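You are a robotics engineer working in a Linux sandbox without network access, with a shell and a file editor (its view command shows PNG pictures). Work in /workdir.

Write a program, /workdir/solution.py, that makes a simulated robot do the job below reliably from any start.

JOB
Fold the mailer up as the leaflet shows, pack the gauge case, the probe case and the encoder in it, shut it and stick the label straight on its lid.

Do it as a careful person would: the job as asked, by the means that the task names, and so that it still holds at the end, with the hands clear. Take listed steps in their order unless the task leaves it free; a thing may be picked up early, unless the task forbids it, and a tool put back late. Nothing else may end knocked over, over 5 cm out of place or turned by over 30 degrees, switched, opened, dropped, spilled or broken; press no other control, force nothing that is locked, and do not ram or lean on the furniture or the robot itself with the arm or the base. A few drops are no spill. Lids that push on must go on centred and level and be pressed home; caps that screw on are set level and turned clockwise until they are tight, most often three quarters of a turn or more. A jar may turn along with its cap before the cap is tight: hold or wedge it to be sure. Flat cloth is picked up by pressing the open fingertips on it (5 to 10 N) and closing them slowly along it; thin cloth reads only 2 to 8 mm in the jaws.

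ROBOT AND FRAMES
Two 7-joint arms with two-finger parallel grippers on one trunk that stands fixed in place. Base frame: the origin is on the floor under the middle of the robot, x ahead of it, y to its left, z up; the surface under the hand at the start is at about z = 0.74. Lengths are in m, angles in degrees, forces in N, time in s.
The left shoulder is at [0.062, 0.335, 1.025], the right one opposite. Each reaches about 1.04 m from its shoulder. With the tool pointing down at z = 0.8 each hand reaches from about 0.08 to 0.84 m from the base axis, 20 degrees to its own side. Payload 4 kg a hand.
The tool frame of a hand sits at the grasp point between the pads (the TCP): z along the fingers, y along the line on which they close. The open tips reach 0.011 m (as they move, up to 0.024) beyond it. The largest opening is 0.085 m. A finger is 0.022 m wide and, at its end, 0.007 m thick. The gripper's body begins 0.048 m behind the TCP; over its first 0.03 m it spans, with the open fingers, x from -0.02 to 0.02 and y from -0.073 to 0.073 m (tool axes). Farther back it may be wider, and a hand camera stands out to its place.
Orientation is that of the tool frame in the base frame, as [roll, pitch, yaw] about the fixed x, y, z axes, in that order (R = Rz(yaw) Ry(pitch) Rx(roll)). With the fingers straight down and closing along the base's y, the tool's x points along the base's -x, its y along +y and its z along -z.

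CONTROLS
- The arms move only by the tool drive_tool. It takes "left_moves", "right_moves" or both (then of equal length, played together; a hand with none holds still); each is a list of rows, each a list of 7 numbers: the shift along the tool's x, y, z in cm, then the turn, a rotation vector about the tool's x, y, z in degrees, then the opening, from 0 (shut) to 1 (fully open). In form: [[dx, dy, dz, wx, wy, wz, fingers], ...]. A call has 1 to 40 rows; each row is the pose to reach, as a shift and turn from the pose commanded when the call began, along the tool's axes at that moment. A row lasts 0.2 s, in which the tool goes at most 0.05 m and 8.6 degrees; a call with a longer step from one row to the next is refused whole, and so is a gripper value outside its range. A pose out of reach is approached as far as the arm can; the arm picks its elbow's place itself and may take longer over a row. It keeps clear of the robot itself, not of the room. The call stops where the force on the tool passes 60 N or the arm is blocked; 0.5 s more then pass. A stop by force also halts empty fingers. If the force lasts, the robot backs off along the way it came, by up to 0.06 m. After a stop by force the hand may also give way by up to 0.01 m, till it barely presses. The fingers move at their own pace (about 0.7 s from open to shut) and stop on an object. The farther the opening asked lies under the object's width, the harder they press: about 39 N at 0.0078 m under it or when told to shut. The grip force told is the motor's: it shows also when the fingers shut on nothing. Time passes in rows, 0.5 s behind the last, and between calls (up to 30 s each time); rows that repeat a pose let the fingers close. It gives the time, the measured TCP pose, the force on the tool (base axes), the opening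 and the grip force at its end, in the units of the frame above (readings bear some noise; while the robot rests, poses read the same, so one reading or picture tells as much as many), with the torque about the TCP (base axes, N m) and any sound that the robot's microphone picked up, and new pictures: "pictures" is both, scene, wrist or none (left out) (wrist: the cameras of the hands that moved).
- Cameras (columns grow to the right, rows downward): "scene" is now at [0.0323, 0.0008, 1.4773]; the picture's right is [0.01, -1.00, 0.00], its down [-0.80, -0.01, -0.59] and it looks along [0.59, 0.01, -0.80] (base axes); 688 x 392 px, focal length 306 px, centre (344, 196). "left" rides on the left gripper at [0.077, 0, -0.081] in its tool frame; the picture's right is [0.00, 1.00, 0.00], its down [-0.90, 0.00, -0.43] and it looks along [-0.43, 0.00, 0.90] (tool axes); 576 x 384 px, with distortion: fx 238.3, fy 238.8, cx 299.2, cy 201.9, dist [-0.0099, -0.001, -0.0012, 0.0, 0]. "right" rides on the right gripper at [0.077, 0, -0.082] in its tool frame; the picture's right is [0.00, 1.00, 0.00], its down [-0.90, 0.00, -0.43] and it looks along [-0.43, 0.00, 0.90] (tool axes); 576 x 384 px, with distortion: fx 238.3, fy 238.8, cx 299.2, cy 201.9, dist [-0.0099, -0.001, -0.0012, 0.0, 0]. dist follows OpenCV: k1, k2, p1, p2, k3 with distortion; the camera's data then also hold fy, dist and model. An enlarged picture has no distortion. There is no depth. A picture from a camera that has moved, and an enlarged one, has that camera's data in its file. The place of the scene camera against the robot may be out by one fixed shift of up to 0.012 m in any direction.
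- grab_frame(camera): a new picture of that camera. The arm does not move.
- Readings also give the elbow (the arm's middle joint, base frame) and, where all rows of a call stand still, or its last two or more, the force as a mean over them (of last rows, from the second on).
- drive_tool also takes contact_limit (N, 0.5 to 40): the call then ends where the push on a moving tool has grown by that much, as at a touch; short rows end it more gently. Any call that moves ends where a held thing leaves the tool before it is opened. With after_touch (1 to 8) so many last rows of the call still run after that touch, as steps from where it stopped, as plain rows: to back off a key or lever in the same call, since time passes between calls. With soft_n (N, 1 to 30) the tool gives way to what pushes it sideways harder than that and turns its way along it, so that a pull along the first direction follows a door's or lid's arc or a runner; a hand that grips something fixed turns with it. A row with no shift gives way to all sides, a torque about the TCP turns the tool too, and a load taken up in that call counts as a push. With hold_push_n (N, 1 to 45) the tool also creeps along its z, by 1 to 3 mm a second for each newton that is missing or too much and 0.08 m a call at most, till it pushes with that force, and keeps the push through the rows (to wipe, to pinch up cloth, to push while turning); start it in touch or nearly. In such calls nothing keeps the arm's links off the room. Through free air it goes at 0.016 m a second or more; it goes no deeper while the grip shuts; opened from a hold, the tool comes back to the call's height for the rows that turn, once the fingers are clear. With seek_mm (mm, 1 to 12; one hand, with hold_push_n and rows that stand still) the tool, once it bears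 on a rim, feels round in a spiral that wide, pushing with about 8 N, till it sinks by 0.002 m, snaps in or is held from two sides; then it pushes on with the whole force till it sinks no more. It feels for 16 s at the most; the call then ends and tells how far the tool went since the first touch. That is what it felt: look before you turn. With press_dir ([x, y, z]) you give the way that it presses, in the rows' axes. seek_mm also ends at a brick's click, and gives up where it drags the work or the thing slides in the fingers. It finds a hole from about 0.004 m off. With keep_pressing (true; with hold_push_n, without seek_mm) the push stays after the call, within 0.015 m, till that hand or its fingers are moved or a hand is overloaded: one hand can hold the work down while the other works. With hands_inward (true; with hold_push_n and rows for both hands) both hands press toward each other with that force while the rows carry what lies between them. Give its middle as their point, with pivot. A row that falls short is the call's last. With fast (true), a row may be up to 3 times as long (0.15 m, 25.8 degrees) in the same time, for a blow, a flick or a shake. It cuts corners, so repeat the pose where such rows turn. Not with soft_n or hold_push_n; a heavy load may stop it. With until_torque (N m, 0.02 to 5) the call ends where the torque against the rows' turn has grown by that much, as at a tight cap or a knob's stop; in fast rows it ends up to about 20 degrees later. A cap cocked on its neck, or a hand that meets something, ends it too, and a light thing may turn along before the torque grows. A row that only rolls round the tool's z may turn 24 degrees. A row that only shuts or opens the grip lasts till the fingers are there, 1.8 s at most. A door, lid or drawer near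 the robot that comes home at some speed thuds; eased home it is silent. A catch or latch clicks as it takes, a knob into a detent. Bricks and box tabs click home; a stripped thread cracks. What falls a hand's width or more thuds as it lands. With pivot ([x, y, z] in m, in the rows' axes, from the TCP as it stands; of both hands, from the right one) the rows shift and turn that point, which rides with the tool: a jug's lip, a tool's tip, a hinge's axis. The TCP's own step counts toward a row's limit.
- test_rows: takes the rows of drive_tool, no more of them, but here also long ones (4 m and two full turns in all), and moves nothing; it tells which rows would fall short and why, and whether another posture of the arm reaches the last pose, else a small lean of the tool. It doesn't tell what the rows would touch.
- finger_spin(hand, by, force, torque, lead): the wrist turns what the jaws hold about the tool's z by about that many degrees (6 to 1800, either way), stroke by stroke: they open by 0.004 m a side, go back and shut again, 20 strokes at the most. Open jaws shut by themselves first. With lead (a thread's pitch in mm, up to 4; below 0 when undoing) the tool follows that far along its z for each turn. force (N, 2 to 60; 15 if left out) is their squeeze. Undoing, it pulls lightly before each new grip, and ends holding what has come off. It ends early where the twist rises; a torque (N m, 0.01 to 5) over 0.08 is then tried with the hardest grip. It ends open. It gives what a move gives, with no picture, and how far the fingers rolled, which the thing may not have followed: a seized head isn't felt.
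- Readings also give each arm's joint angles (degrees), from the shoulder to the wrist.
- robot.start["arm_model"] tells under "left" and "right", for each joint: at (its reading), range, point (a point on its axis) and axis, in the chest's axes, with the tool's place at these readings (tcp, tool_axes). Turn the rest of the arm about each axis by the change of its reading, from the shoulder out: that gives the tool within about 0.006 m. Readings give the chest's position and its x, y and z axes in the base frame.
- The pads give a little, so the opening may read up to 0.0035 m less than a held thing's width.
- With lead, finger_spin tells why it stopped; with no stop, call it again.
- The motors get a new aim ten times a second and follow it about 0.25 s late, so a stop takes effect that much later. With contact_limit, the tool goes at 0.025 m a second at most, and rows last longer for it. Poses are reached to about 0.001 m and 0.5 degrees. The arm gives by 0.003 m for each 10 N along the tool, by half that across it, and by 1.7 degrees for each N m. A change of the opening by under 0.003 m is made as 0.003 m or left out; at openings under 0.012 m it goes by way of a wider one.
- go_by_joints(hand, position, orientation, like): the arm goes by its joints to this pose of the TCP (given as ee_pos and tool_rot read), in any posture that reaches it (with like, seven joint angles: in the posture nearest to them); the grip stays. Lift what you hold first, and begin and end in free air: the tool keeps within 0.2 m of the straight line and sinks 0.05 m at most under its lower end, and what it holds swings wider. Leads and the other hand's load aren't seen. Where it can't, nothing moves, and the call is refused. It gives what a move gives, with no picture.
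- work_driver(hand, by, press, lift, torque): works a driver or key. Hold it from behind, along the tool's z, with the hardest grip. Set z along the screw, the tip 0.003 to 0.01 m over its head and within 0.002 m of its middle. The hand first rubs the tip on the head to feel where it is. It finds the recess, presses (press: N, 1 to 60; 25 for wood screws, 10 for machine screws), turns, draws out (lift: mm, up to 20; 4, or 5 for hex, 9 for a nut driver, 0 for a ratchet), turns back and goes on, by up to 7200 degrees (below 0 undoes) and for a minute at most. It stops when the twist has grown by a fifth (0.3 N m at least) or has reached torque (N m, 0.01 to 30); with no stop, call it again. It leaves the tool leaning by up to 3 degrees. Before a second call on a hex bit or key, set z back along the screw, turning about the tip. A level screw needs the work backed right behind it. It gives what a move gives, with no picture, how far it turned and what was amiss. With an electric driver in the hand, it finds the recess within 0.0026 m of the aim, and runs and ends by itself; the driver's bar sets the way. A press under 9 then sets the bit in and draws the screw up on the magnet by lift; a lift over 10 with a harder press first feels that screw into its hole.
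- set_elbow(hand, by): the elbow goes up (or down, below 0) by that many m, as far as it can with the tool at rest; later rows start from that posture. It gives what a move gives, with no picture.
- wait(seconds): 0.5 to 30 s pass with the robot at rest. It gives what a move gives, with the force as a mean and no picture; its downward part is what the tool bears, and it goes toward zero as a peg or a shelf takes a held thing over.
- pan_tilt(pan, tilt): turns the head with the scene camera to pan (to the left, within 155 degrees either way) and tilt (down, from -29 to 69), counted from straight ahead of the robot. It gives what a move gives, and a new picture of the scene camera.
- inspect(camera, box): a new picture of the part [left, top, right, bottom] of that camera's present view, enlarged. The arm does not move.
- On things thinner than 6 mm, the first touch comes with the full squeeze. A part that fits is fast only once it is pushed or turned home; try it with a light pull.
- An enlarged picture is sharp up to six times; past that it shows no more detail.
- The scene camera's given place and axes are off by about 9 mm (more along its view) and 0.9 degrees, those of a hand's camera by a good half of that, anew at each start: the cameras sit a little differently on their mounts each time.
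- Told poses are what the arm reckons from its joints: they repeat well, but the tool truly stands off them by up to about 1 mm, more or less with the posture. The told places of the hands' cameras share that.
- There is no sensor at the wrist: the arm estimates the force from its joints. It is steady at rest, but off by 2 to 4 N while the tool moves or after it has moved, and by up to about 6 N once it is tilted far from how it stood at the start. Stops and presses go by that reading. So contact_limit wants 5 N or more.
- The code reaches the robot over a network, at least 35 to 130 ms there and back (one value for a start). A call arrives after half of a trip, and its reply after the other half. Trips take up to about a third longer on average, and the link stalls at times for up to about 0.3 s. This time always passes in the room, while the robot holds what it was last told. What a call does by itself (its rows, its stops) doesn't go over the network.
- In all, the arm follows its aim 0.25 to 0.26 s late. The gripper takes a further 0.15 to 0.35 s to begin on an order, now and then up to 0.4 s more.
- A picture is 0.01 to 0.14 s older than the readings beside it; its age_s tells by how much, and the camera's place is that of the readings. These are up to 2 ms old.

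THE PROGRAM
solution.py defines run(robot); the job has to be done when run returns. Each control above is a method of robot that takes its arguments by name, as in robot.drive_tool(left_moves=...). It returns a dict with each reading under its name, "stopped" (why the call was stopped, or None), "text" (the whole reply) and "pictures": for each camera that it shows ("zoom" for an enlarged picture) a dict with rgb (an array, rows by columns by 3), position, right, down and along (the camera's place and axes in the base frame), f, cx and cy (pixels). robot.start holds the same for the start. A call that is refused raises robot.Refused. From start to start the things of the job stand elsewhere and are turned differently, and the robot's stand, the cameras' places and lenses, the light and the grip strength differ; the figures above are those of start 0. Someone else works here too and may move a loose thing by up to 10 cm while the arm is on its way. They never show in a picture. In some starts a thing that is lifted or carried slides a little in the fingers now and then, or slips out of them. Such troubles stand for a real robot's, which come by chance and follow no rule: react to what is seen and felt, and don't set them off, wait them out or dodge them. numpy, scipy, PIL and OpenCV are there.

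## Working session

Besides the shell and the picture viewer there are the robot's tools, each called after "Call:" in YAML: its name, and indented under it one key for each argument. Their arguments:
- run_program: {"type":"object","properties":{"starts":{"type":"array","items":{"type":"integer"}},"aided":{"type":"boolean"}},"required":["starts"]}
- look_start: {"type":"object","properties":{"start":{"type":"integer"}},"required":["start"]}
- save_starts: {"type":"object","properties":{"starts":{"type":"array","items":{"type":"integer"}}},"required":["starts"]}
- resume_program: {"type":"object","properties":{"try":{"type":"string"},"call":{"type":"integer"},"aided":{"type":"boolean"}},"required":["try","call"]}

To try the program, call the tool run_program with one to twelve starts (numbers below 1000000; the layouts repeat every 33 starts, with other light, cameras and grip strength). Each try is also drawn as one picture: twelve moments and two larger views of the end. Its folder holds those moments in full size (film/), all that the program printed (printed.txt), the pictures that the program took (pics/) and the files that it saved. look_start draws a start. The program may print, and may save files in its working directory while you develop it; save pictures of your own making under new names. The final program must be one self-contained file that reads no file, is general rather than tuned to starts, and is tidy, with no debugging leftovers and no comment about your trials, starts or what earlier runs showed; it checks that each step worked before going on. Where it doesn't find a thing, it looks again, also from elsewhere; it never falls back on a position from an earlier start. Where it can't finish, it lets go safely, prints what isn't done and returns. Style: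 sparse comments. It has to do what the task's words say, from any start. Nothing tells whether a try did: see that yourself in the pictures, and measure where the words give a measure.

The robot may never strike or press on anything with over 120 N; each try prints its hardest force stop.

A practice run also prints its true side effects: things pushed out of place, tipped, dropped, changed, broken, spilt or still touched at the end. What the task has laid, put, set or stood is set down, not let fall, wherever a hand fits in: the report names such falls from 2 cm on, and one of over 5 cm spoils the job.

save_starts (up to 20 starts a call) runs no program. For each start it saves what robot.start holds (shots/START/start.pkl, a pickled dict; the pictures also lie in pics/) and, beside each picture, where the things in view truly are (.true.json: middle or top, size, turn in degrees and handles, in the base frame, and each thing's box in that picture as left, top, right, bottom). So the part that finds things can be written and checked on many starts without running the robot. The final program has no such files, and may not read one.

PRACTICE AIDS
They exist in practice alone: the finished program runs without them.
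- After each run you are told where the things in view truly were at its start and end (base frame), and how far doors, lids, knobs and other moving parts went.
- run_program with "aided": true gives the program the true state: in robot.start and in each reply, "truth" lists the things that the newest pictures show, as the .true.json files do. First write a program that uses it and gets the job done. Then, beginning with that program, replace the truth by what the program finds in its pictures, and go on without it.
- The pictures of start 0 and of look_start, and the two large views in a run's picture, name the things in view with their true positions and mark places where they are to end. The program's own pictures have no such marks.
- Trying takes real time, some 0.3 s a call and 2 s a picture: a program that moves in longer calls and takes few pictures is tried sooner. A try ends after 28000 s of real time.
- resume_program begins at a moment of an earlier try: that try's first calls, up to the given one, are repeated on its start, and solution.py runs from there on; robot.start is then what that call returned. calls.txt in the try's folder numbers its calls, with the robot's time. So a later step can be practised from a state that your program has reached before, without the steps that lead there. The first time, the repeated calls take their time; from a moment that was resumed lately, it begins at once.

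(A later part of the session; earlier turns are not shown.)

View /workdir/runs/073_start21/film.png

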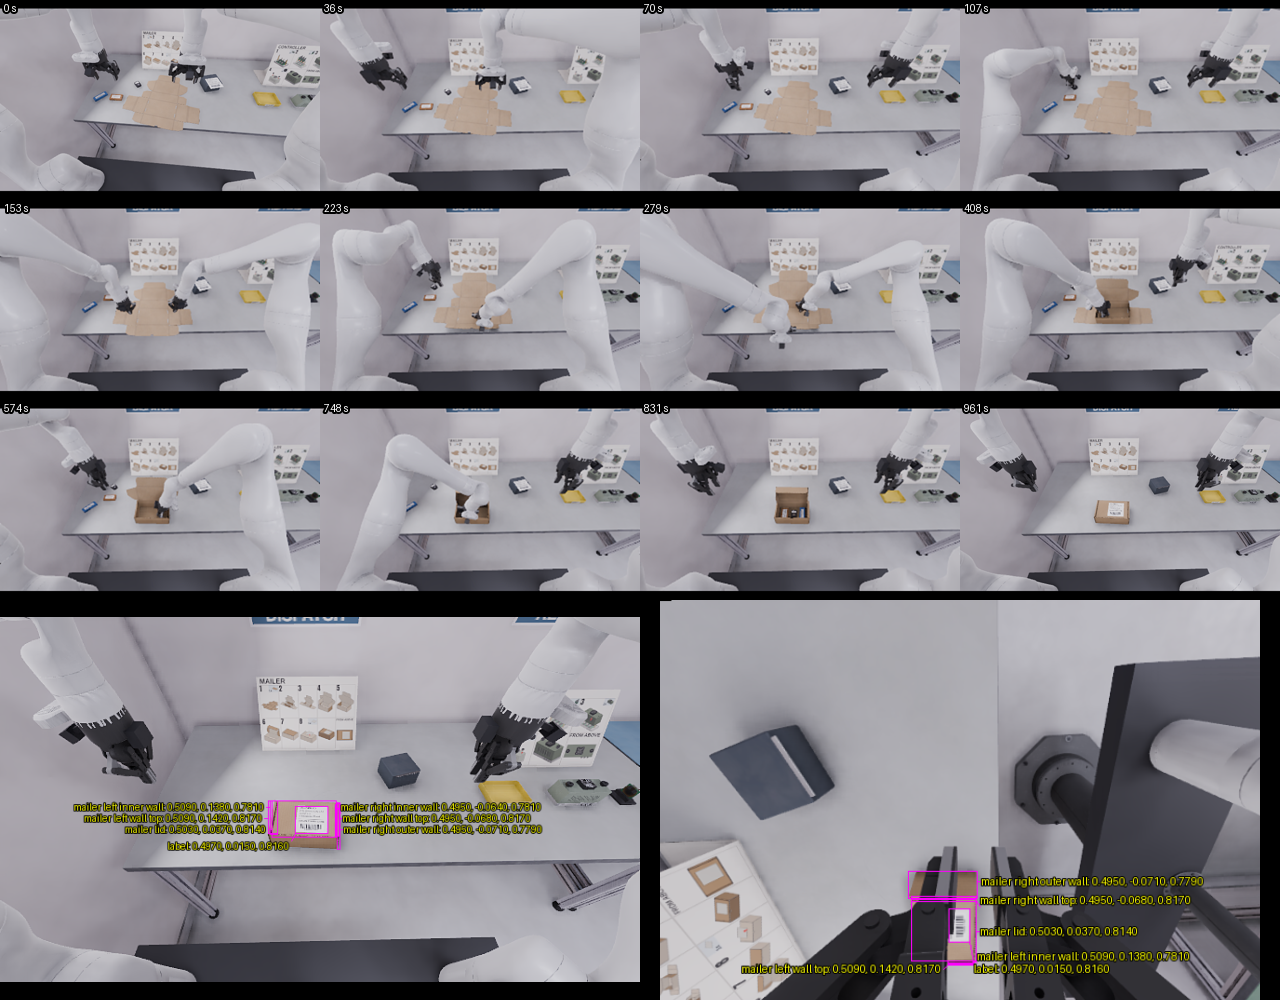

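```bash
cd /workdir; cat src/d_fold.py
```

```text
class Folder:
    """The strokes that fold the mailer. One hand holds its bottom down while the other works."""

    # Holds: the hand, its place on the mailer, its axes and the height from which it comes.
    ON_BACK_WALL = 'left', (25, 100), lean(-22, 15, -X), 0.93
    IN_FRONT = 'right', (35, -34), lean(15, -18, -Y), 0.93
    AT_BACK = 'right', (45, 30), lean(20, -5, -Y), 0.87
    FROM_LEFT = 'left', (-35, -2), lean(-15, -4, -X), 0.90
    FROM_RIGHT = 'right', (35, -2), lean(15, -4, X), 0.90
    UNDER_TUCK = 'left', (-25, 0), lean(-5, -20, -Y), 0.96

    def __init__(self, rig, eyes):
        self.rig, self.eyes, self.held = rig, eyes, None

    @property
    def box(self):
        return self.eyes.box

    def hold(self, hold, folds=()):
        if hold is self.held:
            return
        rig, (hand, spot, axes, height) = self.rig, hold
        touch = 3 + np.abs(axes[2, :2]) @ [11, 4]
        for _ in range(3):
            self.release()
            box = self.box
            path = [box.tip((*spot, touch) - back * axes[:, 2], axes) for back in (100, 4, 0)]
            rig.approach(hand, path, height)
            rig.go(hand, *path[1:])
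            rig.press(hand, 28)
            rig.bearing[hand], self.held = 28, hold
            self.eyes.folds.update(folds)
            self.eyes.track()
            if self.box.near(box, 18, 6) and rig.force(hand)[2] > 18:
                return
            print('RETRY hold')  # dev
        raise Failed('the mailer could not be held down')

    def release(self, back=0.15):
        if self.held:
            rig, hand, self.held = self.rig, self.held[0], None
            rig.ease(hand, 0.005)
            rig.go(hand, shifted(rig.aimed[hand], -back * rig.aimed[hand][1][:, 2]))

    def step(self, name, folds, stroke, *arguments):
        """Do a stroke, and again if it didn't feel right or the creases don't stand at these angles after it."""
        STEP[0] = name  # dev
        for _ in range(3):
            felt = stroke(*arguments) is not False
            if self.eyes.track(folds if felt else {}) and felt:
                return
            print('RETRY', name, felt)  # dev
        raise Failed(f'the {name} would not fold')

    def stroke(self, hand, *path, **options):
        """Follow a path; where it meets more resistance than a fold offers, go back along it and return False."""
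        rig, keys = self.rig, [self.rig.aimed[hand], *path]
        if not rig.go(hand, *path, step=0.01, contact_limit=32, **options):
            return True
        reached = np.argmin([np.linalg.norm(key[0] - rig.aimed[hand][0]) for key in keys])
        rig.go(hand, *keys[reached::-1], step=0.015)
        return False

    def holds_card(self, hand, layers=1):
        TRACE(self.rig, hand, f'gap {self.rig.gap(hand):.1f}') if not 1.5 < self.rig.gap(hand) < 5 * layers else 0  # dev
        return bool(1.5 < self.rig.gap(hand) < 5 * layers)

    def press_over(self, newtons, deepest):
        """Press a wall down with the left fingertips, harder if it isn't yet so low that it will spring back upright."""
        for more in (0, 10):
            self.rig.press('left', newtons + more, deepest)
            position, axes = self.rig.measured('left')
            print('  wall tip', round(self.box.local(position)[2] + TIP * axes[2, 2], 1), np.round(self.rig.force('left')))  # dev
            if self.box.local(position)[2] + TIP * axes[2, 2] < 27:
                break

    def pry_front_wall(self):
        rig, axes = self.rig, lean(0, 0, -Y)
        self.hold(self.ON_BACK_WALL)
        box = self.box
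        rig.approach('right', [box.tip((25, -165, 60), axes), box.tip((25, -60, 60), axes)])
        rig.go('right', box.tip((25, -160, 8), axes), box.tip((25, -160, -3), axes), step=0.02)
        arc = [wall(-1, a).at(68, 25) - (0, 11, 4.5 + 0.4 * max(0, a - 40)) for a in (0, 5, 10, 20, 30, 40, 50, 60)]
        arc += [wall(-1, a).behind(55, 25, axes) for a in (80, 90)]
        rig.go('right', box.tip(arc[0], axes), step=0.006)
        rig.go('right', *(box.tip(p, axes) for p in arc[1:]), step=0.008)
        rig.go('right', box.tip((25, -150, 50), axes), box.tip((25, -150, 95), axes))

    def crack_back_crease(self):
        """With the back wall held down, swing the bottom up by the front wall."""
        self.hold(self.ON_BACK_WALL)
        rig, box = self.rig, self.box

        def pinch(swing, slope, gap=0.0, out=50, aside=0):
            hinge = np.array([25, 66.4 - 132.8 * cos(swing), 1.5 + 132.8 * sin(swing)])
            along, across = np.array([0, -cos(slope), sin(slope)]), np.array([0, sin(slope), cos(slope)])
            return box.tip(hinge + out * along + aside * across, aim(-along, -X), gap)

        take = [pinch(0, 65, 70, 110, -12), pinch(0, 65, 70, 48, -12), pinch(0, 65, 30, 48, 0), pinch(0, 65)]
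        up = [pinch(swing, 65 + swing / 2) for swing in range(10, 81, 10)]
        rig.approach('right', take + up, 0.88)
        rig.go('right', *take[1:], dwell=4, step=0.02)
        if not self.holds_card('right'):
            rig.go('right', take[1], take[0])
            return False
        rig.go('right', *up, step=0.015)
        rig.go('right', *up[-2:2:-1], step=0.015)
        self.release(0.05)
        rig.go('left', rig.chain['left'].within_reach(shifted(rig.aimed['left'], np.array([0, 0.20, 0.12]))))
        rig.go('right', *up[2::-1], pinch(0, 55), step=0.015)
        rig.go('right', pinch(0, 55, 50), pinch(0, 55, 50), pinch(0, 55, 50, 110))
        rig.go('right', rig.chain['right'].within_reach(shifted(rig.aimed['right'], np.array([0, -0.20, 0.08]))))

    def fold_back_wall(self):
        """Carry the lid up by its wing, slide down its back and press the wall over."""
        rig = self.rig
        self.hold(self.IN_FRONT, {'rocked': 0, 'back': 27})
        box, axes = self.box, turn(Z, 30) @ lean(-50, 0, Y)

        def carry(wall_fold, lid_fold=0, aside=0):
            panel = lid(lid_fold, 1, wall_fold)
            return box.tip(panel.at(104, -160 - aside, -12) + 22 * axes[:, 2], axes)

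        def behind(panel, out, side, x, y):
            return box.tip(panel.behind(out, side, lean(x, y, Y)), lean(x, y, Y))

        up = [shifted(carry(14, 0, 45), 0.04 * Z), carry(14, 0, 40), carry(14), *(carry(a) for a in range(20, 101, 10))]
        down = [behind(wall(1, 102), *key)
                for key in ((160, -125, -42, 8), (130, -90, -32, 12), (95, -60, -22, 15), (60, -35, -12, 16))]
        over = [behind(wall(1, a), 58, -35, -12, 20) for a in (115, 130, 145, 160)]
        out = [behind(lid(-25, 1, 112), 30, -60, -22, 15), behind(lid(-22, 1, 106), 70, -100, -35, 10),
               carry(98, -22), carry(80, -30), carry(80, -30, 45)]
        rig.approach('left', up + down + over + out)
        rig.go('left', *up[1:], step=0.02)
        rig.go('left', *down, *over, step=0.015)
        self.press_over(40, 0.028)
        rig.go('left', *over[::-1], *out, step=0.015)
        self.release(0.09)

    def fold_front_wall(self):
        rig = self.rig
        self.hold(self.AT_BACK)
        box, axes = self.box, lean(0, -15, -Y)

        def under(fold, away=0):
            return box.tip(wall(-1, fold).at(75, -30, -1.5) + axes @ (11 + away, 0, 20), axes)

        def behind(fold):
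            tool = lean(np.interp(fold, [75, 120], [0, -20]), np.interp(fold, [75, 120], [-15, 0]), -Y)
            return box.tip(wall(-1, fold).behind(np.interp(fold, [75, 125, 160], [55, 62, 52]), -30, tool), tool)

        up = [shifted(under(30, 20), 0.06 * Z), under(30, 20), *(under(a) for a in range(30, 71, 10))]
        over = [behind(a) for a in range(85, 161, 15)]
        rig.approach('left', up + over)
        rig.go('left', *up[1:], *over, step=0.015)
        rig.go('left', shifted(over[-1], 0.01 * rig.downward('left')), step=0.005)
        self.press_over(24, 0.012)
        rig.go('left', *over[::-1], box.tip((-30, -105, 60), axes), box.tip((-30, -115, 110), axes), step=0.02)

    def fold_ear(self, end, side):
        """Sweep an ear round until it lies against the inside of its wall."""
        rig, box, hand = self.rig, self.box, HAND[side]

        def behind(fold, flex=0):
            x, y = (15, 0) if end < 0 else (np.interp(fold, [15, 80], [50, 15]), np.interp(fold, [0, 60], [0, -10]))
            tool = lean(side * x, y, -Y)
            return box.tip(ear(end, side, 85 - flex, fold).behind(48, np.interp(fold, [0, 90], [30, 13]), tool), tool)

        if end < 0:
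            entry = [shifted(behind(-58), 0.085 * Z), behind(-58), behind(-40)]
        else:
            entry = [box.tip((side * x, 128, z), lean(side * tilt, 0, -Y))
                     for x, z, tilt in ((195, 90, 40), (185, 40, 44), (140, 32, 50))]
        sweep = [behind(fold, np.interp(fold, [90, 170], [0, 4])) for fold in range(-25, 171, 15)]
        back = [behind(fold) for fold in range(150, 69, -20)]
        rig.approach(hand, entry + sweep + back, 0.87)
        rig.go(hand, *entry[1:], step=0.02)
        rig.go(hand, *sweep, step=0.015, dwell=1)
        rig.go(hand, *back, shifted(back[-1], box.axes @ (0.03 * side, 0, 0.095)))

    def nudge_walls(self, side):
        """A crease stops short of its rest on the side it comes from, so let both walls come from inside."""
        rig, box, hand = self.rig, self.box, HAND[side]
        axes = lean(side * 15, 0, -Y)
        front = [box.tip(point, axes)
                 for point in ((side * 60, -105, 110), (side * 60, -105, 55), wall(-1, 99, side).behind(56, 60, axes))]
        rig.approach(hand, front, 0.87)
        rig.go(hand, *front[1:], *front[1::-1], step=0.02)
        axes = lean(side * 45, -5, -Y)

        def behind(wall_fold, lid_fold, aside=0):
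            return box.tip(lid(lid_fold, side, wall_fold).at(152, 97 + aside, -12) + 22 * axes[:, 2], axes)

        back = [behind(60, -32, 90), behind(60, -32), behind(75, -30), behind(90, -25), behind(90, -5), behind(90, 14)]
        rig.approach(hand, back, 0.90)
        rig.go(hand, *back[1:], step=0.02)
        rig.go(hand, behind(90, 0), behind(82, -8), behind(82, -8, 110), step=0.012)

    def pry_side(self, side):
        """Lift the edge of a side flap off the table by friction, so far that it stays up."""
        rig, box, hand = self.rig, self.box, HAND[side]
        axes = lean(0, 0, side * X)
        entry = [(272, 60), (272, 8), (271, -1)]
        arc = [(190 + 65 * cos(a), 65 * sin(a) - 1 - 0.3 * max(0, a - 35)) for a in (0, 5, 10, 20, 30, 40, 50, 60)]
        path = [box.tip((side * (x + 11), 0, z), axes) for x, z in (*entry, *arc, (205, 52), (265, 45), (275, 90))]
        rig.approach(hand, path, 0.87)
        rig.go(hand, *path[1:3], step=0.02)
        rig.go(hand, path[3], step=0.006)
        rig.go(hand, *path[4:-2], step=0.008)
        rig.go(hand, *path[-2:])

    def roll_side(self, side):
        """Raise a side flap and roll it over the ears between the jaws."""
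        rig, box, hand = self.rig, self.box, HAND[side]

        def leading(x, z, gap=0.0, tilt=42):
            """The pose with the inner fingertip at this X and Z."""
            middle = side * (x + gap / 2 * cos(tilt)), 0, z - gap / 2 * sin(tilt)
            return box.tip(middle, lean(side * tilt, 0, -Y), gap)

        def astride(tilt, depth, slack=0.0):
            """The pose with the fingertips on both legs of the fold, this far below its ridge."""
            middle = side * (105 - depth * sin(tilt)), 0, 78 - depth * cos(tilt)
            return box.tip(middle, lean(side * tilt, 0, -Y), 9.5 + slack + 2 * depth * sin(tilt) / cos(tilt))

        up = [leading(*key) for key in (
            (275, 90, 0, 18), (275, 12, 0, 18), (240, 13, 0, 31), (215, 22, 0, 38), (203, 32, 0, 41), (192, 51), (178, 68),
            (160, 81, 20), (140, 90, 40), (122, 94, 40), (106, 94.5, 40), (92, 88, 40), (84, 78, 38))]
        over = [astride(*key) for key in (
            (36, 22), (29, 28), (22, 37), (15, 49), (10, 61), (6, 61), (3, 59), (0, 57, 4.5), (0, 66, 4.5))]
        rig.approach(hand, up + over, 0.87)
        rig.go(hand, up[1])
        if not (self.stroke(hand, *up[2:]) and self.stroke(hand, *over, dwell=1)):
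            return False
        self.latch(side)
        rig.go(hand, shifted(rig.aimed[hand], 0.12 * Z))

    def latch(self, side):
        """Pinch the rolled wall together, so that its tabs stand over their slots, and press its ridge with the palm.

        Rocking the hand under that load lets the card creep between the pads.
        """
        rig, hand, clicks = self.rig, HAND[side], self.rig.clicks
        for tilt in (0, -3, 3):
            astride = self.box.tip((side * 105, 0, 5), lean(side * tilt, 0, -Y), 14)
            rig.go(hand, astride, step=0.005)
            rig.press(hand, 25, 0.012)
            rig.go(hand, astride, step=0.005)
            rig.grip(hand, 6 / 85, 3)
            for newtons in (28, 38, 44, 50):
                rig.press(hand, newtons, 0.012)
                position, axes, opening = rig.aimed[hand]
                rig.go(hand, *((position, axes @ turn(Y, rock), opening) for rock in (5, -5, 5, -5, 0)), swing=4)
                if rig.clicks >= clicks + 2:
                    break
            print('  latch', tilt, rig.clicks - clicks, tipnow(rig, self.box, hand), rig.gap(hand), np.round(rig.force(hand)))  # dev
            rig.ease(hand)
            if rig.clicks > clicks:
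                return rig.grip(hand, 0.25, 3)
            rig.grip(hand, 14 / 85, 3)
        raise Failed(f'the {hand} wall did not click into its slots')

    def bend_wing(self, side):
        """Take a wing by its top edge and turn it forward."""
        rig, box, hand = self.rig, self.box, HAND[side]

        def pinch(fold, gap=0.0, height=82):
            wing = lid(0, side, 89).beside(97, fold)
            slope = wing.side + 0.2 * wing.out
            return box.tip(wing.at(42, 82) + (height - 82) * slope, aim(-slope, wing.out), gap)

        take = [pinch(0, 60, 135), pinch(0, 60), pinch(0)]
        bend = [pinch(fold) for fold in range(15, 106, 15)]
        out = [pinch(80), pinch(58), pinch(58, 40), pinch(58, 40, 135)]
        rig.approach(hand, take + bend + out, 0.98)
        rig.go(hand, *take[1:], dwell=5)
        if not self.holds_card(hand):
            rig.go(hand, take[1], take[0])
            return False
        rig.go(hand, *bend)
        rig.go(hand, *out[:3], dwell=3)
        rig.go(hand, out[3])

    def crease_wing(self, side):
        """Pinch a wing flat on the lid, so that it springs back square."""
        rig, box, hand = self.rig, self.box, HAND[side]
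        axes, crease = lean(side * 50, 0, side * X), lid(0, side, 89).beside(97, 0)

        def jaws(out, lead, trail=-10.0, height=62):
            """The pose with the pads this far in front of the lid."""
            return box.tip(crease.at(out, height, (lead + trail) / 2), axes, lead - trail)

        entry = [jaws(72, 34, height=150), jaws(70, 34, height=70)]
        sweep = [jaws(40, 34), jaws(24, 42), jaws(6, 44), jaws(-10, 40), jaws(-22, 30), jaws(-27, 14, -5), jaws(-27, 2, 2)]
        out = [jaws(-26, 26, -6), jaws(0, 40, -6, 75), jaws(70, 40, -6, 125)]
        rig.approach(hand, entry + sweep + out, 0.96)
        rig.go(hand, entry[1])
        if not self.stroke(hand, *sweep[:-1]):
            return False
        rig.go(hand, sweep[-1], dwell=5)
        pinched = self.holds_card(hand, 2)
        rig.go(hand, *out, step=0.015)
        return pinched

    def bend_tuck(self):
        """Take the tuck flap by its edge and bend it forward."""
        rig, box = self.rig, self.box

        def pinch(slant, aside, lid_fold, fold, gap=0.0, back=0):
            flap = lid(lid_fold, 1, 89).next(129.8, fold)
            slope = unit(flap.out + slant * X)
            return box.tip(flap.at(38, aside) + back * slope, aim(-slope, X), gap)

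        keys = [(0, 0, 70, 70), (0, 0, 70), (0, 0), *((-fold / 6, fold) for fold in range(10, 101, 10)),
                (-10, 75), (-3, 55), (-3, 55, 50), (-3, 55, 50, 70)]
        path = rig.chain['right'].easiest([pinch(*hold, *key) for key in keys] for hold in ((0.8, 30), (1.3, 52), (2, 66)))
        take, bend, out = path[:3], path[3:-4], path[-4:]
        rig.approach('right', path, 1.05)
        rig.go('right', *take[1:], dwell=5)
        if not self.holds_card('right'):
            rig.go('right', take[1], take[0])
            return False
        rig.go('right', *bend, step=0.015)
        rig.go('right', *out[:3], step=0.015, dwell=3)
        rig.go('right', out[3])

    def jaws(self, front, back):
        """The pose with the fingertips at these two points, one before the other."""
        across = unit(back - front)
        return self.box.tip((front + back) / 2, aim(np.cross(across, X), X), np.linalg.norm(back - front))

    def on_tuck(self, lid_fold, fold, out, gap):
        front = lid(lid_fold, 1, 89).next(129.8, fold).at(out, 0, -1.5)
        return self.jaws(front, front + gap * Y)

    def crease_tuck(self):
        rig = self.rig
        curl = [self.on_tuck(*key) for key in ((-2, 50, 48, 75), (8, 63, 48, 75), (12, 80, 48, 72), (10, 100, 47, 58),
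                                               (6, 120, 45, 44), (2, 145, 42, 27))]
        entry = shifted(curl[0], 0.025 * Z)
        out = [self.on_tuck(0, 120, 45, 55), self.on_tuck(0, 90, 45, 60), shifted(self.on_tuck(0, 90, 45, 60), 0.04 * Z)]
        rig.approach('right', [entry, *curl, *out], 1.02)
        if not self.stroke('right', *curl):
            return False
        rig.go('right', *out, step=0.015)

    def shut_lid(self):
        """Curl the tuck flap between the jaws, steer it in behind the front wall and press the lid down."""
        rig, box = self.rig, self.box

        def astride(lid_fold, fold, out):
            top = lid(lid_fold, 1, 89)
            return self.jaws(top.next(129.8, fold).at(out, 0, -1.5), top.at(129.8 - out, 0, -1.5))

        def on_lid(lid_fold, gap, slope, deeper=0):
            back = lid(lid_fold, 1, 89).at(88, 0, deeper - 1.5)
            return self.jaws(back - gap * np.array([0, cos(slope), sin(slope)]), back)

        curl = [shifted(self.on_tuck(0, 80, 46, 70), 0.03 * Z), *(self.on_tuck(*key) for key in (
            (0, 80, 46, 70), (2, 98, 46, 56), (4, 112, 45, 45), (10, 122, 44, 40)))]
        carry = [astride(a, 122, 42) for a in (28, 38, 48, 58, 66)]
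        press = [on_lid(*key) for key in ((68, 62, 25), (74, 72, 15), (82, 75, 8), (90, 75, 0), (90, 75, 0, 5), (90, 75, 0, 10))]
        rig.approach('right', curl + carry + press, 1.02)
        if not self.stroke('right', *curl[1:], *carry, *press):
            return False
        rig.go('right', press[-3], shifted(press[-3], 0.02 * Z), step=0.005)
        rig.go('right', shifted(press[-3], 0.15 * Z))

    def press_lid(self, angle):
        rig, axes = self.rig, lean(-22, 0, -X)
        path = [self.box.tip(lid(fold).behind(100, 0, axes), axes) for fold in np.linspace(angle - 25, 90, 6)]
        rig.approach('left', path, 0.98)
        if self.stroke('left', *path):
            rig.press('left', 15, 0.012)
            rig.go('left', path[0])

    def fold_tray(self):
        self.step('front wall', {'front': 38}, self.pry_front_wall)
        self.step('back wall', {'rocked': 21, 'back': 21}, self.crack_back_crease)
        self.step('back wall', {'back': 82, 'lid': -29, 'left back ear': -39, 'right back ear': -39}, self.fold_back_wall)
        self.step('front wall', {'front': 85, 'left front ear': -37, 'right front ear': -37}, self.fold_front_wall)
        for side, name in HAND.items():
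            self.hold(self.FROM_LEFT if side > 0 else self.AT_BACK)
            self.step(name + ' front ear', {name + ' front ear': 88, 'front': 81}, self.fold_ear, -1, side)
            self.step(name + ' back ear', {name + ' back ear': 88, 'back': 76 - 6 * side}, self.fold_ear, 1, side)
        self.step('lid', {'front': 87, 'back': 86, 'lid': -1}, self.nudge_walls, 1)
        for side, name in reversed(HAND.items()):
            self.hold(self.FROM_LEFT if side > 0 else self.FROM_RIGHT)
            self.step(name + ' side', {name + ' inner': 27}, self.pry_side, side)
            rolled = {name + ' outer': 90, name + ' ridge': 80, name + ' inner': 100, 'front': 90, 'back': 89}
            self.step(name + ' side', {**rolled, name + ' front ear': 90, name + ' back ear': 90}, self.roll_side, side)

    def fold_lid(self):
        for side, name in HAND.items():
            self.hold(self.UNDER_TUCK if side > 0 else self.FROM_RIGHT)
            self.step(name + ' wing', {name + ' wing': 53}, self.bend_wing, side)
            self.step(name + ' wing', {name + ' wing': 93, 'lid': -3}, self.crease_wing, side)
        self.step('tuck flap', {'tuck': 49}, self.bend_tuck)
        self.step('tuck flap', {'tuck': 73}, self.crease_tuck)
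        self.release()

    def shut(self):
        self.step('lid', {'lid': 90, 'tuck': 90, 'back': 90, 'left wing': 90, 'right wing': 90}, self.shut_lid)
        self.rig.stand_clear('right')
        for _ in range(3):
            angle = self.eyes.lid_angle()
            print('  lid angle', angle, SHARES)  # dev
            if angle == 90:
                return
            self.press_lid(angle)
        raise Failed('the lid does not stay shut')
```

```bash
cd /workdir; cat src/a_head.py src/b_arm.py
```

```text
"""Fold a roll-end mailer, pack three things in it, shut it and label it.

Base-frame lengths are in metres. Lengths in the mailer's own frame are in millimetres:
X to its right, Y toward its lid, Z up from the table.
"""
import re
from collections import defaultdict
from contextlib import suppress

import cv2
import numpy as np
from scipy.optimize import least_squares
from scipy.spatial import cKDTree
from scipy.spatial.transform import Rotation

TABLE = 0.74
TIP = 24.0
X, Y, Z = np.eye(3)
HAND = {-1: 'left', 1: 'right'}
ENDS = {-1: 'front', 1: 'back'}


class Failed(Exception):
    """A step that could not be completed."""


def sin(degrees):
    return np.sin(np.radians(degrees))


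def cos(degrees):
    return np.cos(np.radians(degrees))


def unit(v):
    return np.asarray(v, float) / np.linalg.norm(v)


def wrap(degrees, period=360):
    return (degrees + period / 2) % period - period / 2


def heading(v):
    return np.degrees(np.arctan2(v[1], v[0]))


def turn(axis, degrees):
    return Rotation.from_rotvec(unit(axis) * degrees, degrees=True).as_matrix()


def aim(z, x):
    """Tool axes with the fingers along z and the camera's side toward x."""
    z = unit(z)
    y = unit(np.cross(z, x))
    return np.column_stack([np.cross(y, z), y, z])


def lean(x, y, camera):
    """Tool axes with the wrist leaning by x degrees toward +X and by y toward +Y."""
    return aim([-np.tan(np.radians(x)), -np.tan(np.radians(y)), -1], camera)


def tip_reach(gap):
    """How far the fingertips stand beyond the TCP at this opening, in mm."""
    return np.sqrt(57.5 ** 2 - (gap / 2 - 5.6) ** 2) - 33.2


def between(a, b, count):
    """count poses (position, axes, opening) that lead evenly from a to b."""
    swing = Rotation.from_matrix(a[1].T @ b[1]).as_rotvec()
    return [(a[0] + (b[0] - a[0]) * t, a[1] @ Rotation.from_rotvec(swing * t).as_matrix(), a[2] + (b[2] - a[2]) * t)
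            for t in np.arange(1, count + 1) / count]


def rows_needed(a, b, step, swing):
    angle = np.degrees(Rotation.from_matrix(a[1].T @ b[1]).magnitude())
    return max(1, int(np.ceil(max(np.linalg.norm(b[0] - a[0]) / step, angle / swing) - 1e-6)))


def densify(path, step=0.03, swing=10):
    poses = [path[0]]
    for pose in path[1:]:
        poses += between(poses[-1], pose, rows_needed(poses[-1], pose, step, swing))
    return poses


def shifted(pose, by=0, grip=None):
    return pose[0] + by, pose[1], pose[2] if grip is None else grip


class Chain:
    """Kinematics of one arm in the base frame, for choosing postures."""

    def __init__(self, start, hand):
        model = start['arm_model'][hand]
        chest, origin = np.array(start['chest axes']).T, np.array(start['chest position'])
        self.q0, self.limits = np.radians(model['at']), np.radians(model['range'])
        self.points = np.array(model['point']) @ chest.T + origin
        self.axes = np.array([unit(chest @ axis) for axis in model['axis']])
        self.tcp = chest @ model['tcp'] + origin
        self.tool = Rotation.from_matrix(chest @ np.array(model['tool_axes']).T).as_matrix()
        self.shoulder = self.points[1]
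        self.side = np.sign(self.shoulder[1])

    def forward(self, q):
        R, t = np.tile(np.eye(3), (len(q), 1, 1)), np.zeros((len(q), 3))
        points, axes = [], []
        for point, axis, change in zip(self.points, self.axes, (q - self.q0).T):
            points.append(R @ point + t)
            axes.append(R @ axis)
            R = R @ Rotation.from_rotvec(np.outer(change, axis)).as_matrix()
            t = points[-1] - R @ point
        return R @ self.tcp + t, R @ self.tool, np.stack(points, 1), np.stack(axes, 1)

    def solve(self, q, pose, rounds):
        for _ in range(rounds):
            p, R, points, axes = self.forward(q)
            error = np.hstack([pose[0] - p, 0.25 * Rotation.from_matrix(pose[1] @ R.transpose(0, 2, 1)).as_rotvec()])
            J = np.concatenate([np.cross(axes, p[:, None] - points), 0.25 * axes], 2)
            dq = (J @ np.linalg.solve(J.transpose(0, 2, 1) @ J + 1e-4 * np.eye(6), error[..., None]))[..., 0]
            q = q + dq / np.maximum(1, np.abs(dq).max(1, keepdims=True) / 0.4)
        p, R, points, _ = self.forward(q)
        return q, np.linalg.norm(pose[0] - p, axis=1) + 0.1 * np.linalg.norm(R - pose[1], axis=(1, 2)), points[:, 3]

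    def strain(self, q, elbow):
        """How near postures are to joint limits, a straight wrist or an awkward elbow."""
        def over(v):
            return np.maximum(v, 0) ** 2
        room = np.degrees(np.minimum(q - self.limits[:, 0], self.limits[:, 1] - q))
        out = elbow[:, 1] * self.side
        return ((2 * over(1 - room / [20, 20, 20, 20, 30, 10, 35]) + over(3 - room)).sum(1) + 2 * over(1 - np.abs(q[:, 5]) / 0.44)
                + over((out - (0.40 if self.side > 0 else 0.60)) / 0.04) + over((0.2 - out) / 0.05)
                + over((1.10 - elbow[:, 2]) / 0.06) + 0.1 * (q[:, 2] + 0.3) ** 2 + 0.02 * q[:, 4] ** 2)

    def track(self, q, path):
        """The worst strain along a path from each of the postures q, and the postures at its end."""
        worst = np.zeros(len(q))
        for pose in densify(path):
            q, miss, elbow = self.solve(q, pose, 3)
            worst = np.maximum(worst, self.strain(q, elbow) + 1000 * np.maximum(miss - 0.001, 0))
        return worst, q

    def postures(self, pose):
        swing = -self.side * np.radians(heading(pose[0] - self.shoulder))
        q = np.array([[swing + 0.7 * w, 0.8, w, 1.4, a, b, c] for w in np.arange(-1.5, 1.1, 0.3)
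                      for a, b in ((0, 1), (0, -1), (1.5, 1), (-1.5, 1)) for c in (-1.6, 1.6)])
        q, miss, _ = self.solve(q, pose, 20)
        q = wrap(q[miss < 0.002], 2 * np.pi)
        flipped = q * [1, 1, 1, 1, 1, -1, 1]
        flipped[:, [4, 6]] -= np.pi * np.sign(q[:, [4, 6]])
        q = np.vstack([q, flipped])
        return q[((q > self.limits[:, 0]) & (q < self.limits[:, 1])).all(1)]

    def best(self, path):
        """The least strain with which a path can be followed, and the posture to begin it in."""
        q = self.postures(path[0])
        if not len(q):
            return np.inf, None
        worst, _ = self.track(q, path)
        return worst.min(), q[worst.argmin()]

    def easiest(self, paths):
        """The first of these paths that can be followed with ease, or else the one with the least strain."""
        return min(paths, key=lambda path: max(self.best(path)[0], 2))

    def within_reach(self, pose):
        """The pose, moved level toward or away from the shoulder until the wrist reaches it."""
        arm = pose[0] - 0.31 * pose[1][:, 2] - self.shoulder
        out, limits = np.hypot(*arm[:2]), np.sqrt(np.maximum(np.array([0.29, 0.69]) ** 2 - arm[2] ** 2, 0))
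        return shifted(pose, (np.clip(out, *limits) - out) * unit(arm * [1, 1, 0]))

    def resting(self, pose):
        """The pose moved to where the arm has room to change its posture."""
        return self.within_reach((np.array([0.48, 0.28 * self.side, 1.06]) + 0.12 * pose[1][:, 2] * [1, 1, 0], *pose[1:]))


class Rig:
    """The robot, moved through absolute poses (position, axes, opening)."""

    # Balls (x, y, z, radius in mm, tool axes) that make up the hand and wrist behind the fingers.
    BODY = [(0, 45, -55, 28), (0, -45, -55, 28), (0, 0, -85, 32), (81, 0, -101, 25), (42, 0, -110, 25), (-35, 0, -105, 28),
            (45, 22, -155, 35), (45, -22, -155, 35), *((0, 0, z, 48) for z in range(-140, -321, -45))]

    def __init__(self, robot):
        self.robot = robot
        self.state = dict(robot.start)
        self.chain = {hand: Chain(robot.start, hand) for hand in HAND.values()}
        self.aimed = {hand: (*self.measured(hand), min(1.0, self.gap(hand) / 85)) for hand in HAND.values()}
        self.bearing, self.obstacles = {}, None
        self.clicks = 0

    def measured(self, hand):
        angles = self.state[hand + '_tool_rot']
        return np.array(self.state[hand + '_ee_pos']), Rotation.from_euler('xyz', angles, degrees=True).as_matrix()

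    def force(self, hand):
        return np.array(self.state[hand + '_wrist_force'])

    def gap(self, hand):
        return 1000 * self.state[hand + '_finger_gap']

    def free_hands(self):
        return [hand for hand in HAND.values() if hand not in self.bearing]

    def call(self, control, **arguments):
        reply = getattr(self.robot, control)(**arguments)
        self.state.update(reply)
        self.clicks += str(reply.get('heard')).count('click')
        if reply.get('heard'): TRACE(self, 'sound', reply['heard'])  # dev
        ELBOW(self, control)  # dev
        return reply

    def resync(self, hand):
        self.aimed[hand] = (*self.measured(hand), self.aimed[hand][2])

    def recover(self, moved):
        """A stop leaves both hands aimed where they stand, so one that bore down has to press again."""
        for hand in HAND.values():
            self.resync(hand)
        for hand in set(self.bearing) - set(moved):
            self.press(hand, self.bearing[hand])

    def move(self, paths, step=0.03, swing=8.0, dwell=0, **options):
        """Play {hand: poses} together; returns why the motion was stopped, or None."""
        rows = {hand: [self.aimed[hand]] for hand in paths}
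        for keys in zip(*paths.values()):
            count = max(rows_needed(rows[hand][-1], key, step, swing) for hand, key in zip(paths, keys))
            for hand, key in zip(paths, keys):
                rows[hand] += between(rows[hand][-1], key, count)
        rows = {hand: poses[1:] + poses[-1:] * dwell for hand, poses in rows.items()}
        while any(rows.values()):
            for hand, poses in rows.items():
                p0, R0, _ = self.aimed[hand]
                options[hand + '_moves'] = [
                    [*(100 * R0.T @ (p - p0)).tolist(), *Rotation.from_matrix(R0.T @ R).as_rotvec(degrees=True).tolist(),
                     float(np.clip(grip, 0, 1))] for p, R, grip in poses[:40]]
            stopped = self.call('drive_tool', **options)['stopped']
            slipped = stopped and 'left the tool' in stopped and re.search(r'row (\d+)', stopped)
            done = max(1, int(slipped.group(1))) if slipped else 40
            for hand, poses in rows.items():
                self.aimed[hand], rows[hand] = poses[:done][-1], poses[done:]
            if stopped:
                TRACE(self, hand, stopped, self.aimed[hand])  # dev
                self.recover(paths)
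            if stopped and not slipped:
                return stopped
            for hand, poses in rows.items():
                if poses and rows_needed(self.aimed[hand], poses[0], 0.049, 8.5) > 1:
                    return 'fell short'
        return None

    def go(self, hand, *path, **options):
        return self.move({hand: path}, **options)

    def grip(self, hand, opening, dwell=1):
        self.go(hand, shifted(self.aimed[hand], grip=opening), dwell=dwell)

    def raised(self, hand, pose, height):
        return self.chain[hand].within_reach(shifted(pose, max(0, height - pose[0][2]) * Z))

    def balls(self, route):
        """The middles and radii of the hand's balls, all along a route."""
        for position, axes, opening in densify(route, 0.02):
            fingers = [(0, side * (42 * opening + out), z, 18) for side in HAND for out, z in ((0, 8), (8, -20))]
            balls = np.array(self.BODY + fingers) / 1000
            yield position + balls[:, :3] @ axes.T, balls[:, 3]

    def passes(self, route):
        """Whether the hand keeps off the obstacles on a route, or at least comes no nearer than at its ends."""
        if self.obstacles is None:
            return True
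        gaps = [(self.obstacles.query(middles)[0] - radii).min() for middles, radii in self.balls(route)]
        return min(gaps) > min(0.012, gaps[0] - 0.002, gaps[-1] - 0.002)

    def leftmost(self, route):
        return max((middles[:, 1] + radii).max() for middles, radii in self.balls(route))

    def approach(self, hand, path, height=0.93):
        """Bring the hand from above to the first pose of a path, in a posture that suits all of it."""
        chain, now = self.chain[hand], self.aimed[hand]
        least, _ = chain.best(path)
        if least > 30:
            raise Failed(f'the {hand} arm cannot reach its work')
        q = np.radians([self.state[hand + '_joint angles']])
        for height in height + np.array([0, 0.06, 0.12, 0.18]):
            up, top = self.raised(hand, now, height), self.raised(hand, path[0], height)
            for route in self.routes(up, top):
                if self.passes(route) and chain.track(q, [now, *route, *path])[0][0] < least + 0.5:
                    TRACE(self, hand, 'direct %.1f %.2f' % (least, height))  # dev
                    return self.travel(hand, *route, path[0])
            if self.passes([up, chain.resting(up)]) and self.passes([chain.resting(top), top]):
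                break
        cost, q = chain.best([chain.resting(top), top, *path])
        TRACE(self, hand, 'by joints %.1f %.1f %.2f' % (least, cost, height))  # dev
        if cost > 30:
            raise Failed(f'the {hand} arm cannot reach its work')
        self.travel(hand, up, chain.resting(up))
        self.take_posture(hand, q)
        self.travel(hand, chain.resting(top), top, path[0])

    def take_posture(self, hand, q, halvings=3):
        position, axes = (part[0] for part in self.chain[hand].forward(q[None])[:2])
        try:
            self.call('go_by_joints', hand=hand, position=position.tolist(), like=np.degrees(q).tolist(),
                      orientation=Rotation.from_matrix(axes).as_euler('xyz', degrees=True).tolist())
        except self.robot.Refused:
            TRACE(self, hand, f'refused {np.round(self.state[hand + "_joint angles"])} {np.round(np.degrees(q))}')  # dev
            if not halvings:
                raise Failed(f'the {hand} arm cannot change its posture')
            self.take_posture(hand, (q + np.radians(self.state[hand + '_joint angles'])) / 2, halvings - 1)
            self.take_posture(hand, q, halvings - 1)
        self.resync(hand)

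    @staticmethod
    def routes(up, top):
        """Ways from one raised pose to another, with the wrist turning either way round."""
        yield [up, top]
        twist = wrap(heading(top[1][:, 0]) - heading(up[1][:, 0]))
        twist -= 360 * np.sign(twist)
        if abs(twist) < 280:
            tilt = Rotation.from_matrix(top[1].T @ turn(Z, twist) @ up[1]).as_rotvec()
            yield [up, *((up[0] + (top[0] - up[0]) * t,
                          turn(Z, twist * (t - 1)) @ top[1] @ Rotation.from_rotvec(tilt * (1 - t)).as_matrix(), top[2])
                         for t in (0.25, 0.5, 0.75)), top]

    def travel(self, hand, *path):
        """Move through free air, and make sure that the hand got there."""
        for tolerance in (0.003, 0.006, 0.006):
            stopped = self.go(hand, *path, step=0.045)
            misses = [np.linalg.norm(self.measured(hand)[0] - pose[0]) for pose in path]
            if not stopped and misses[-1] < tolerance:
                return
            TRACE(self, hand, 'travel missed', path[-1])  # dev
            if stopped and 'blocked' not in stopped:
                break
            self.resync(hand)
            self.draw_elbow_in(hand)
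            path = path[np.argmin(misses) if stopped else -1:]
        raise Failed(f'the {hand} arm did not get through ({stopped})')

    def draw_elbow_in(self, hand='left'):
        """Keep the left elbow away from the room's wall."""
        if self.state[hand + '_elbow'][1] > 0.39:
            self.call('set_elbow', hand=hand, by=0.2)

    def stand_clear(self, *hands):
        """Take hands up and aside, out of the scene camera's view."""
        for hand in hands or self.free_hands():
            chain, now = self.chain[hand], self.aimed[hand]
            place = np.array([0.42, 0.36 * chain.side, 1.10])
            if np.linalg.norm(now[0] - place) > 0.01:
                q = np.radians([self.state[hand + '_joint angles']])
                yaws = wrap(heading(now[1][:, 0]) + np.array([0, -30, 30, -60, 60, -90, 90]))
                poses = [(place, lean(0, 0, turn(Z, yaw) @ X), now[2]) for yaw in yaws if abs(yaw) < 118]
                poses.append(chain.within_reach((place, *now[1:])))
                routes = [[self.raised(hand, now, height), pose] for height in (0.95, 1.08) for pose in poses]
                routes.sort(key=lambda route: (not self.passes(route), round(chain.track(q, [now, *route])[0][0])))
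                self.travel(hand, *routes[0])
                self.draw_elbow_in(hand)

    def downward(self, hand):
        """The way to drive a hand for a plumb push. The slant makes up for the way the arm gives."""
        return 0.27 * unit((self.chain[hand].shoulder - self.aimed[hand][0]) * [1, 1, 0]) - Z

    def press(self, hand, newtons, deepest=0.028):
        """Bear down from where the hand touches; returns the shift that it took."""
        slant, depth = self.downward(hand), 0
        more = min((newtons - max(0, self.force(hand)[2])) / 2200, deepest)
        while more > 0.001 and not self.go(hand, shifted(self.aimed[hand], more * slant), step=0.005):
            depth += more
            more = min((newtons - self.force(hand)[2]) / 1800, deepest - depth)
        return depth * slant

    def ease(self, hand, lift=0.0):
        """Take the pressure off a hand."""
        self.bearing.pop(hand, None)
        self.go(hand, (self.measured(hand)[0] + lift * Z, *self.aimed[hand][1:]), step=0.01)
```

```bash
cd /workdir; cat src/dev.py; cat sm.sh lg.sh src/mk.sh; grep -h "latch" runs/07[12]_start*/log.txt
```

```text
def TRACE(rig, hand, what, pose=None):
    print('   >', hand[0], what.replace('the commanded pose','|').split('; |')[0].replace('the force on the tool changed by as much as was asked','CONTACT') if isinstance(what,str) else what, '' if pose is None else (np.round(1000*(rig.measured(hand)[0]-pose[0])).tolist(), np.round(rig.force(hand)).tolist()))
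def truth(r): return {t['name']:t for t in r.get('truth',[])}
def project0(pic,P):
    d=np.asarray(P,float)-pic['position']; z=d@pic['along']
    return np.stack([pic['cx']+pic['f']*(d@pic['right'])/z, pic['cy']+pic['f']*(d@pic['down'])/z],-1)
def box_from_truth(r, old=None):
    T=truth(r)
    if 'mailer' not in T: return old
    m=T['mailer']; a=m['yaw']
    P={'mailer front wall':(0,-66.4),'mailer back wall':(0,66.4),'mailer left outer wall':(-108.4,0),'mailer right outer wall':(108.4,0)}
    for n,s in (('left',-1),('right',1)):
        o=T.get(f'mailer {n} outer wall')
        if o and abs(o['now'])<3: P[f'mailer {n} wall top']=(s*183.4,0); P[f'mailer {n} inner wall']=(s*190.1,0)
    P={k:v for k,v in P.items() if k in T}
    A=np.array(list(P.values())+[(0,0)])/1000; Q=np.array([T[k]['pivot'][:2] for k in P]+[m['centre'][:2]])
    fit=least_squares(lambda v:np.r_[(A@turn(Z,v[2])[:2,:2].T+v[:2]-Q).ravel(),(v[2]-a)*.001],[*m['centre'][:2],a]).x
    return Frame(*fit)
def look(rig,tag='',cam='scene',r=None):
    r=r or rig.robot.grab_frame(camera=cam); T=truth(r); m=T.get('mailer',{})
    A={n[7:]:t['now'] for n,t in T.items() if 'now' in t}
    F=' '.join(h[0].upper()+str(np.round(rig.force(h)).astype(int).tolist()).replace(' ','') for h in HAND.values() if np.linalg.norm(rig.force(h))>3.5)
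    print(' ',tag,f"t{rig.state['time']:.0f}",F,*((m['centre'][:2],m['yaw'],m['tilt'] or '') if m else ()),' '.join(f"{''.join(w[0] for w in k.split()) if k!='lid' else k}={v:.0f}" for k,v in sorted(A.items()) if abs(v)>1.5 and not ((k.endswith('ear') and 83<v<92.5) or ('wall' in k and 87.5<v<92.5)))); return r
def qs(rig): print('   q',*[f"{h[0]}{np.round(rig.state[h+'_joint angles']).astype(int).tolist()} ey{rig.state[h+'_elbow'][1]:.2f}" for h in HAND.values()])
SHOTS=[]
def zoom(rig,B,tag='',size=260,c=(0,30,70)):
    r=look(rig,tag); pic=r['pictures']['scene']; u,v=project0(pic,B.point(c)); w=size*pic['f']/900
    z=rig.robot.inspect(camera='scene',box=[int(u-w),int(v-w*.57),int(u+w),int(v+w*.57)])['pictures']['zoom']['rgb'].copy()
    cv2.putText(z,str(tag),(5,22),0,0.7,(255,0,0),2); SHOTS.append(z)
    n=len(SHOTS); im=np.zeros((392*((n+2)//3),688*3,3),np.uint8)
    for i,t in enumerate(SHOTS): im[392*(i//3):392*(i//3)+t.shape[0],688*(i%3):688*(i%3)+t.shape[1]]=t[:392,:688]
    cv2.imwrite('shots.png',cv2.resize(im,None,fx=.7,fy=.7,interpolation=cv2.INTER_AREA)[...,::-1]); return r
def tipnow(rig,B,h): p,R=rig.measured(h); return B.local(p+R[:,2]*tip_reach(rig.gap(h))/1000).round(1).tolist()


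def peek(rig,B,cam,c,size,tag=''):
    pic=rig.robot.grab_frame(camera=cam)['pictures'][cam]; P=B.point(c); u,v=project0(pic,P); w=size/1000*pic['f']/((P-pic['position'])@pic['along'])
    H,W=pic['rgb'].shape[:2]; h=w*H/W; u=np.clip(u,w,W-w); v=np.clip(v,h,H-h)
    z=rig.robot.inspect(camera=cam,box=[int(u-w),int(v-h),int(u+w),int(v+h)])['pictures']['zoom']['rgb'].copy()
    cv2.putText(z,str(tag),(5,22),0,0.7,(255,0,0),2); SHOTS.append(z)
    n=len(SHOTS); im=np.zeros((392*((n+2)//3),688*min(n,3),3),np.uint8)
    for i,t in enumerate(SHOTS): im[392*(i//3):392*(i//3)+t.shape[0],688*(i%3):688*(i%3)+t.shape[1]]=t[:392,:688]
    cv2.imwrite('shots.png',cv2.resize(im,None,fx=.7,fy=.7,interpolation=cv2.INTER_AREA)[...,::-1])
def lab(rig,tag,B=None):
    r=rig.robot.grab_frame(camera='scene'); t=truth(r).get('label')
    print(' ',tag,'g',round(rig.gap('right'),1),np.round(rig.force('right')@B.axes).astype(int).tolist(),np.round(tipnow(rig,B,'right')).astype(int).tolist(),t and (B.local(t['centre']).round().astype(int).tolist(),round(t['yaw']-B.yaw),t['tilt'],t['foot_top_z']))
import pickle,sys
DATA=[]; LAST={}
def caller(skip=('around','view','search','track','note','step','<lambda>','find','blank','SAVE','CHECK','caller')):
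    f=sys._getframe(1)
    while f.f_code.co_name in skip: f=f.f_back
    return f.f_code.co_name
def SAVE(eyes,cam,r):
    T=truth(r); LAST.update(T); LAST['r']=r
    st={k:v for k,v in eyes.rig.state.items() if k not in('pictures','text','truth','arm_model')}
    d=dict(tag=caller(),cam=cam,zoom=r['pictures']['zoom'],truth=T,state=st,errors={k:v.copy() for k,v in eyes.errors.items()},folds=dict(eyes.folds),box=eyes.box and (*eyes.box.origin[:2],eyes.box.yaw),edge=eyes.edge)
    pickle.dump(d,open(f'd{len(DATA):03d}.pkl','wb')); DATA.append(cam)
def off(B,f,per=360): return np.r_[B.local(f.origin)[:2],wrap(f.yaw-B.yaw,per)].round(1).tolist()
def CHECK(eyes):
    B=box_from_truth(LAST['r']); b=eyes.box
    tag=f"{len(DATA)-1} {STEP[0] if caller() in('fold_tray','fold_lid','shut') else caller()} {SHARES[-1:]} "+(f"e{off(B,b)}" if B else f"{b.origin[:2].round(3)} {b.yaw:.1f} "+' '.join(f"{''.join(w[0] for w in k.split())}={v}" for k,v in FITTED.items() if k in('front','back','lid')))
    look(eyes.rig,tag,r=LAST['r']); SHARES.clear()
STEP=['']
def tof(name): t=LAST.get(name); return t and Frame(*t['centre'][:2],t['yaw'])

import builtins,os
def print(*a):
    if os.path.exists('/workdir/dry.py') and 'dry' in sys.modules: return builtins.print(*a)
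    with open('log.txt','a') as f: builtins.print(*a,file=f)
    if a and str(a[0]).startswith(('Stopped','The mailer','RETRY')): builtins.print(*a)
def ang(rig,B,hand,tag):
    T={}
    for c in ('scene',hand): T.update(truth(rig.robot.grab_frame(camera=c)))
    print(tag,tipnow(rig,B,hand),rig.gap(hand),np.round(rig.force(hand)).tolist(),[T.get(f'mailer {hand} {k}',{}).get('now') for k in('outer wall','wall top','inner wall')])

def inframe(B,name):
    t=LAST.get(name); return t and (B.local(t['centre']).round(1).tolist(),round(wrap(t['yaw']-B.yaw,180),1),t['tilt'])
def FAILED(rig,eyes,e):
    import traceback; print('FAILED',[f.name for f in traceback.extract_tb(e.__traceback__)]); qs(rig)
    if eyes.box: zoom(rig,eyes.box,'failed',260)
EL=[0]
def ELBOW(rig,control):
    y=rig.state['left_elbow'][1]
    if control=='set_elbow' or (y>.425 and abs(y-EL[0])>.008): print('  elbow',control[:3],caller(('call','move','go','travel','approach','grip','stroke','ELBOW','caller','draw_elbow_in')),round(EL[0],2),round(y,2),np.round(rig.state['left_joint angles']).astype(int).tolist())
    EL[0]=y
#!/bin/bash
# sm.sh run : only the notable log lines of each start
for d in /workdir/runs/$1_start*; do s=${d##*start}; echo "== $s"; /workdir/lg.sh $1 $s 1 ${2:-150} | grep -E "elbow|RETRY|FAILED|Stopped|stopped|refused|missed|latch| tip |carried|packed|stuck|sloping|lid angle|^label|> r \(\(|The mailer|gap [0-9]" | grep -v "> l gap [345][0-9]\|row 1[123] (.* hand): the held" | tr '\n' '|' | sed 's/| */| /g; s/stopped in //g' | sed "s/packed[^|]*|//g; s/carried[^|]*|//g; s/lid angle 90[^|]*|//; s/[a-z]* tip \([0-9.]*\)[^|]*|/\1/g; s/The mailer.*//; s/(.....\? hand)//g; s/latch 0 2 [^|]*|/L /g; s/> . row [23] : the held[^|]*|//g; s/sloping[^|]*|/S /g; s/  */ /g"; echo; done
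#!/bin/bash
# lg.sh run start [from] : compact log
grep -v "> . direct\|> . by joints\|> . None" runs/$1_start$2/log.txt | sed 's/np.float64//g; s/array//g; s/  */ /g; s/, /,/g; s/\.0\b//g' | cut -c1-${4:-170} | tail -n +${3:-1}
#!/bin/bash
# mk.sh [final | extra.py] : build solution.py (with logging unless final)
cd /workdir/src
A="a_head.py b_arm.py c_model.py c_view.py c_eyes.py"; B="cc_arrange.py d_fold.py f_pack.py e_label.py g_run.py"
if [ "$1" = final ]; then cat $A $B | grep -v '# dev$' > /workdir/solution.py; else cat $A dev.py $B "$@" > /workdir/solution.py; fi
python3 -m py_compile /workdir/solution.py
  latch 0 2 [109.1, 3.2, 5.9] 9.2 [ 2. -9. 26.]
  latch 0 2 [-106.8, 3.2, 5.0] 9.2 [ 6.  5. 22.]
  latch 0 2 [106.1, 2.6, 5.1] 9.2 [ 0. -5. 37.]
  latch 0 2 [-105.3, 2.5, 5.5] 9.2 [-1.  3. 15.]
  latch 0 2 [108.6, 2.2, 5.4] 9.1 [ 0. -9. 27.]
  latch 0 2 [-106.4, 2.2, 5.9] 9.1 [-1.  8. 25.]
  latch 0 2 [107.2, 1.5, 5.8] 9.1 [-6. -7. 22.]
  latch 0 2 [-107.4, 3.0, 5.5] 9.5 [-2.  5. 23.]
  latch 0 2 [104.8, 0.8, 5.3] 9.700000000000001 [ 2. -1. 21.]
  latch 0 2 [-107.5, 3.3, 5.3] 9.2 [ 1.  3. 25.]
  latch 0 2 [106.2, 0.9, 5.4] 9.1 [ 0. -3. 23.]
  latch 0 2 [-105.7, 1.9, 5.2] 9.1 [-2.  3. 38.]
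  latch 0 2 [106.2, 2.5, 5.4] 9.299999999999999 [ 3. -4. 34.]
  latch 0 2 [-108.5, 3.4, 4.7] 9.6 [-2.  4. 35.]
  latch 0 2 [106.7, 3.5, 5.4] 9.1 [-1. -5. 34.]
  latch 0 2 [-108.6, 2.5, 5.5] 9.6 [-1.  7. 24.]
```

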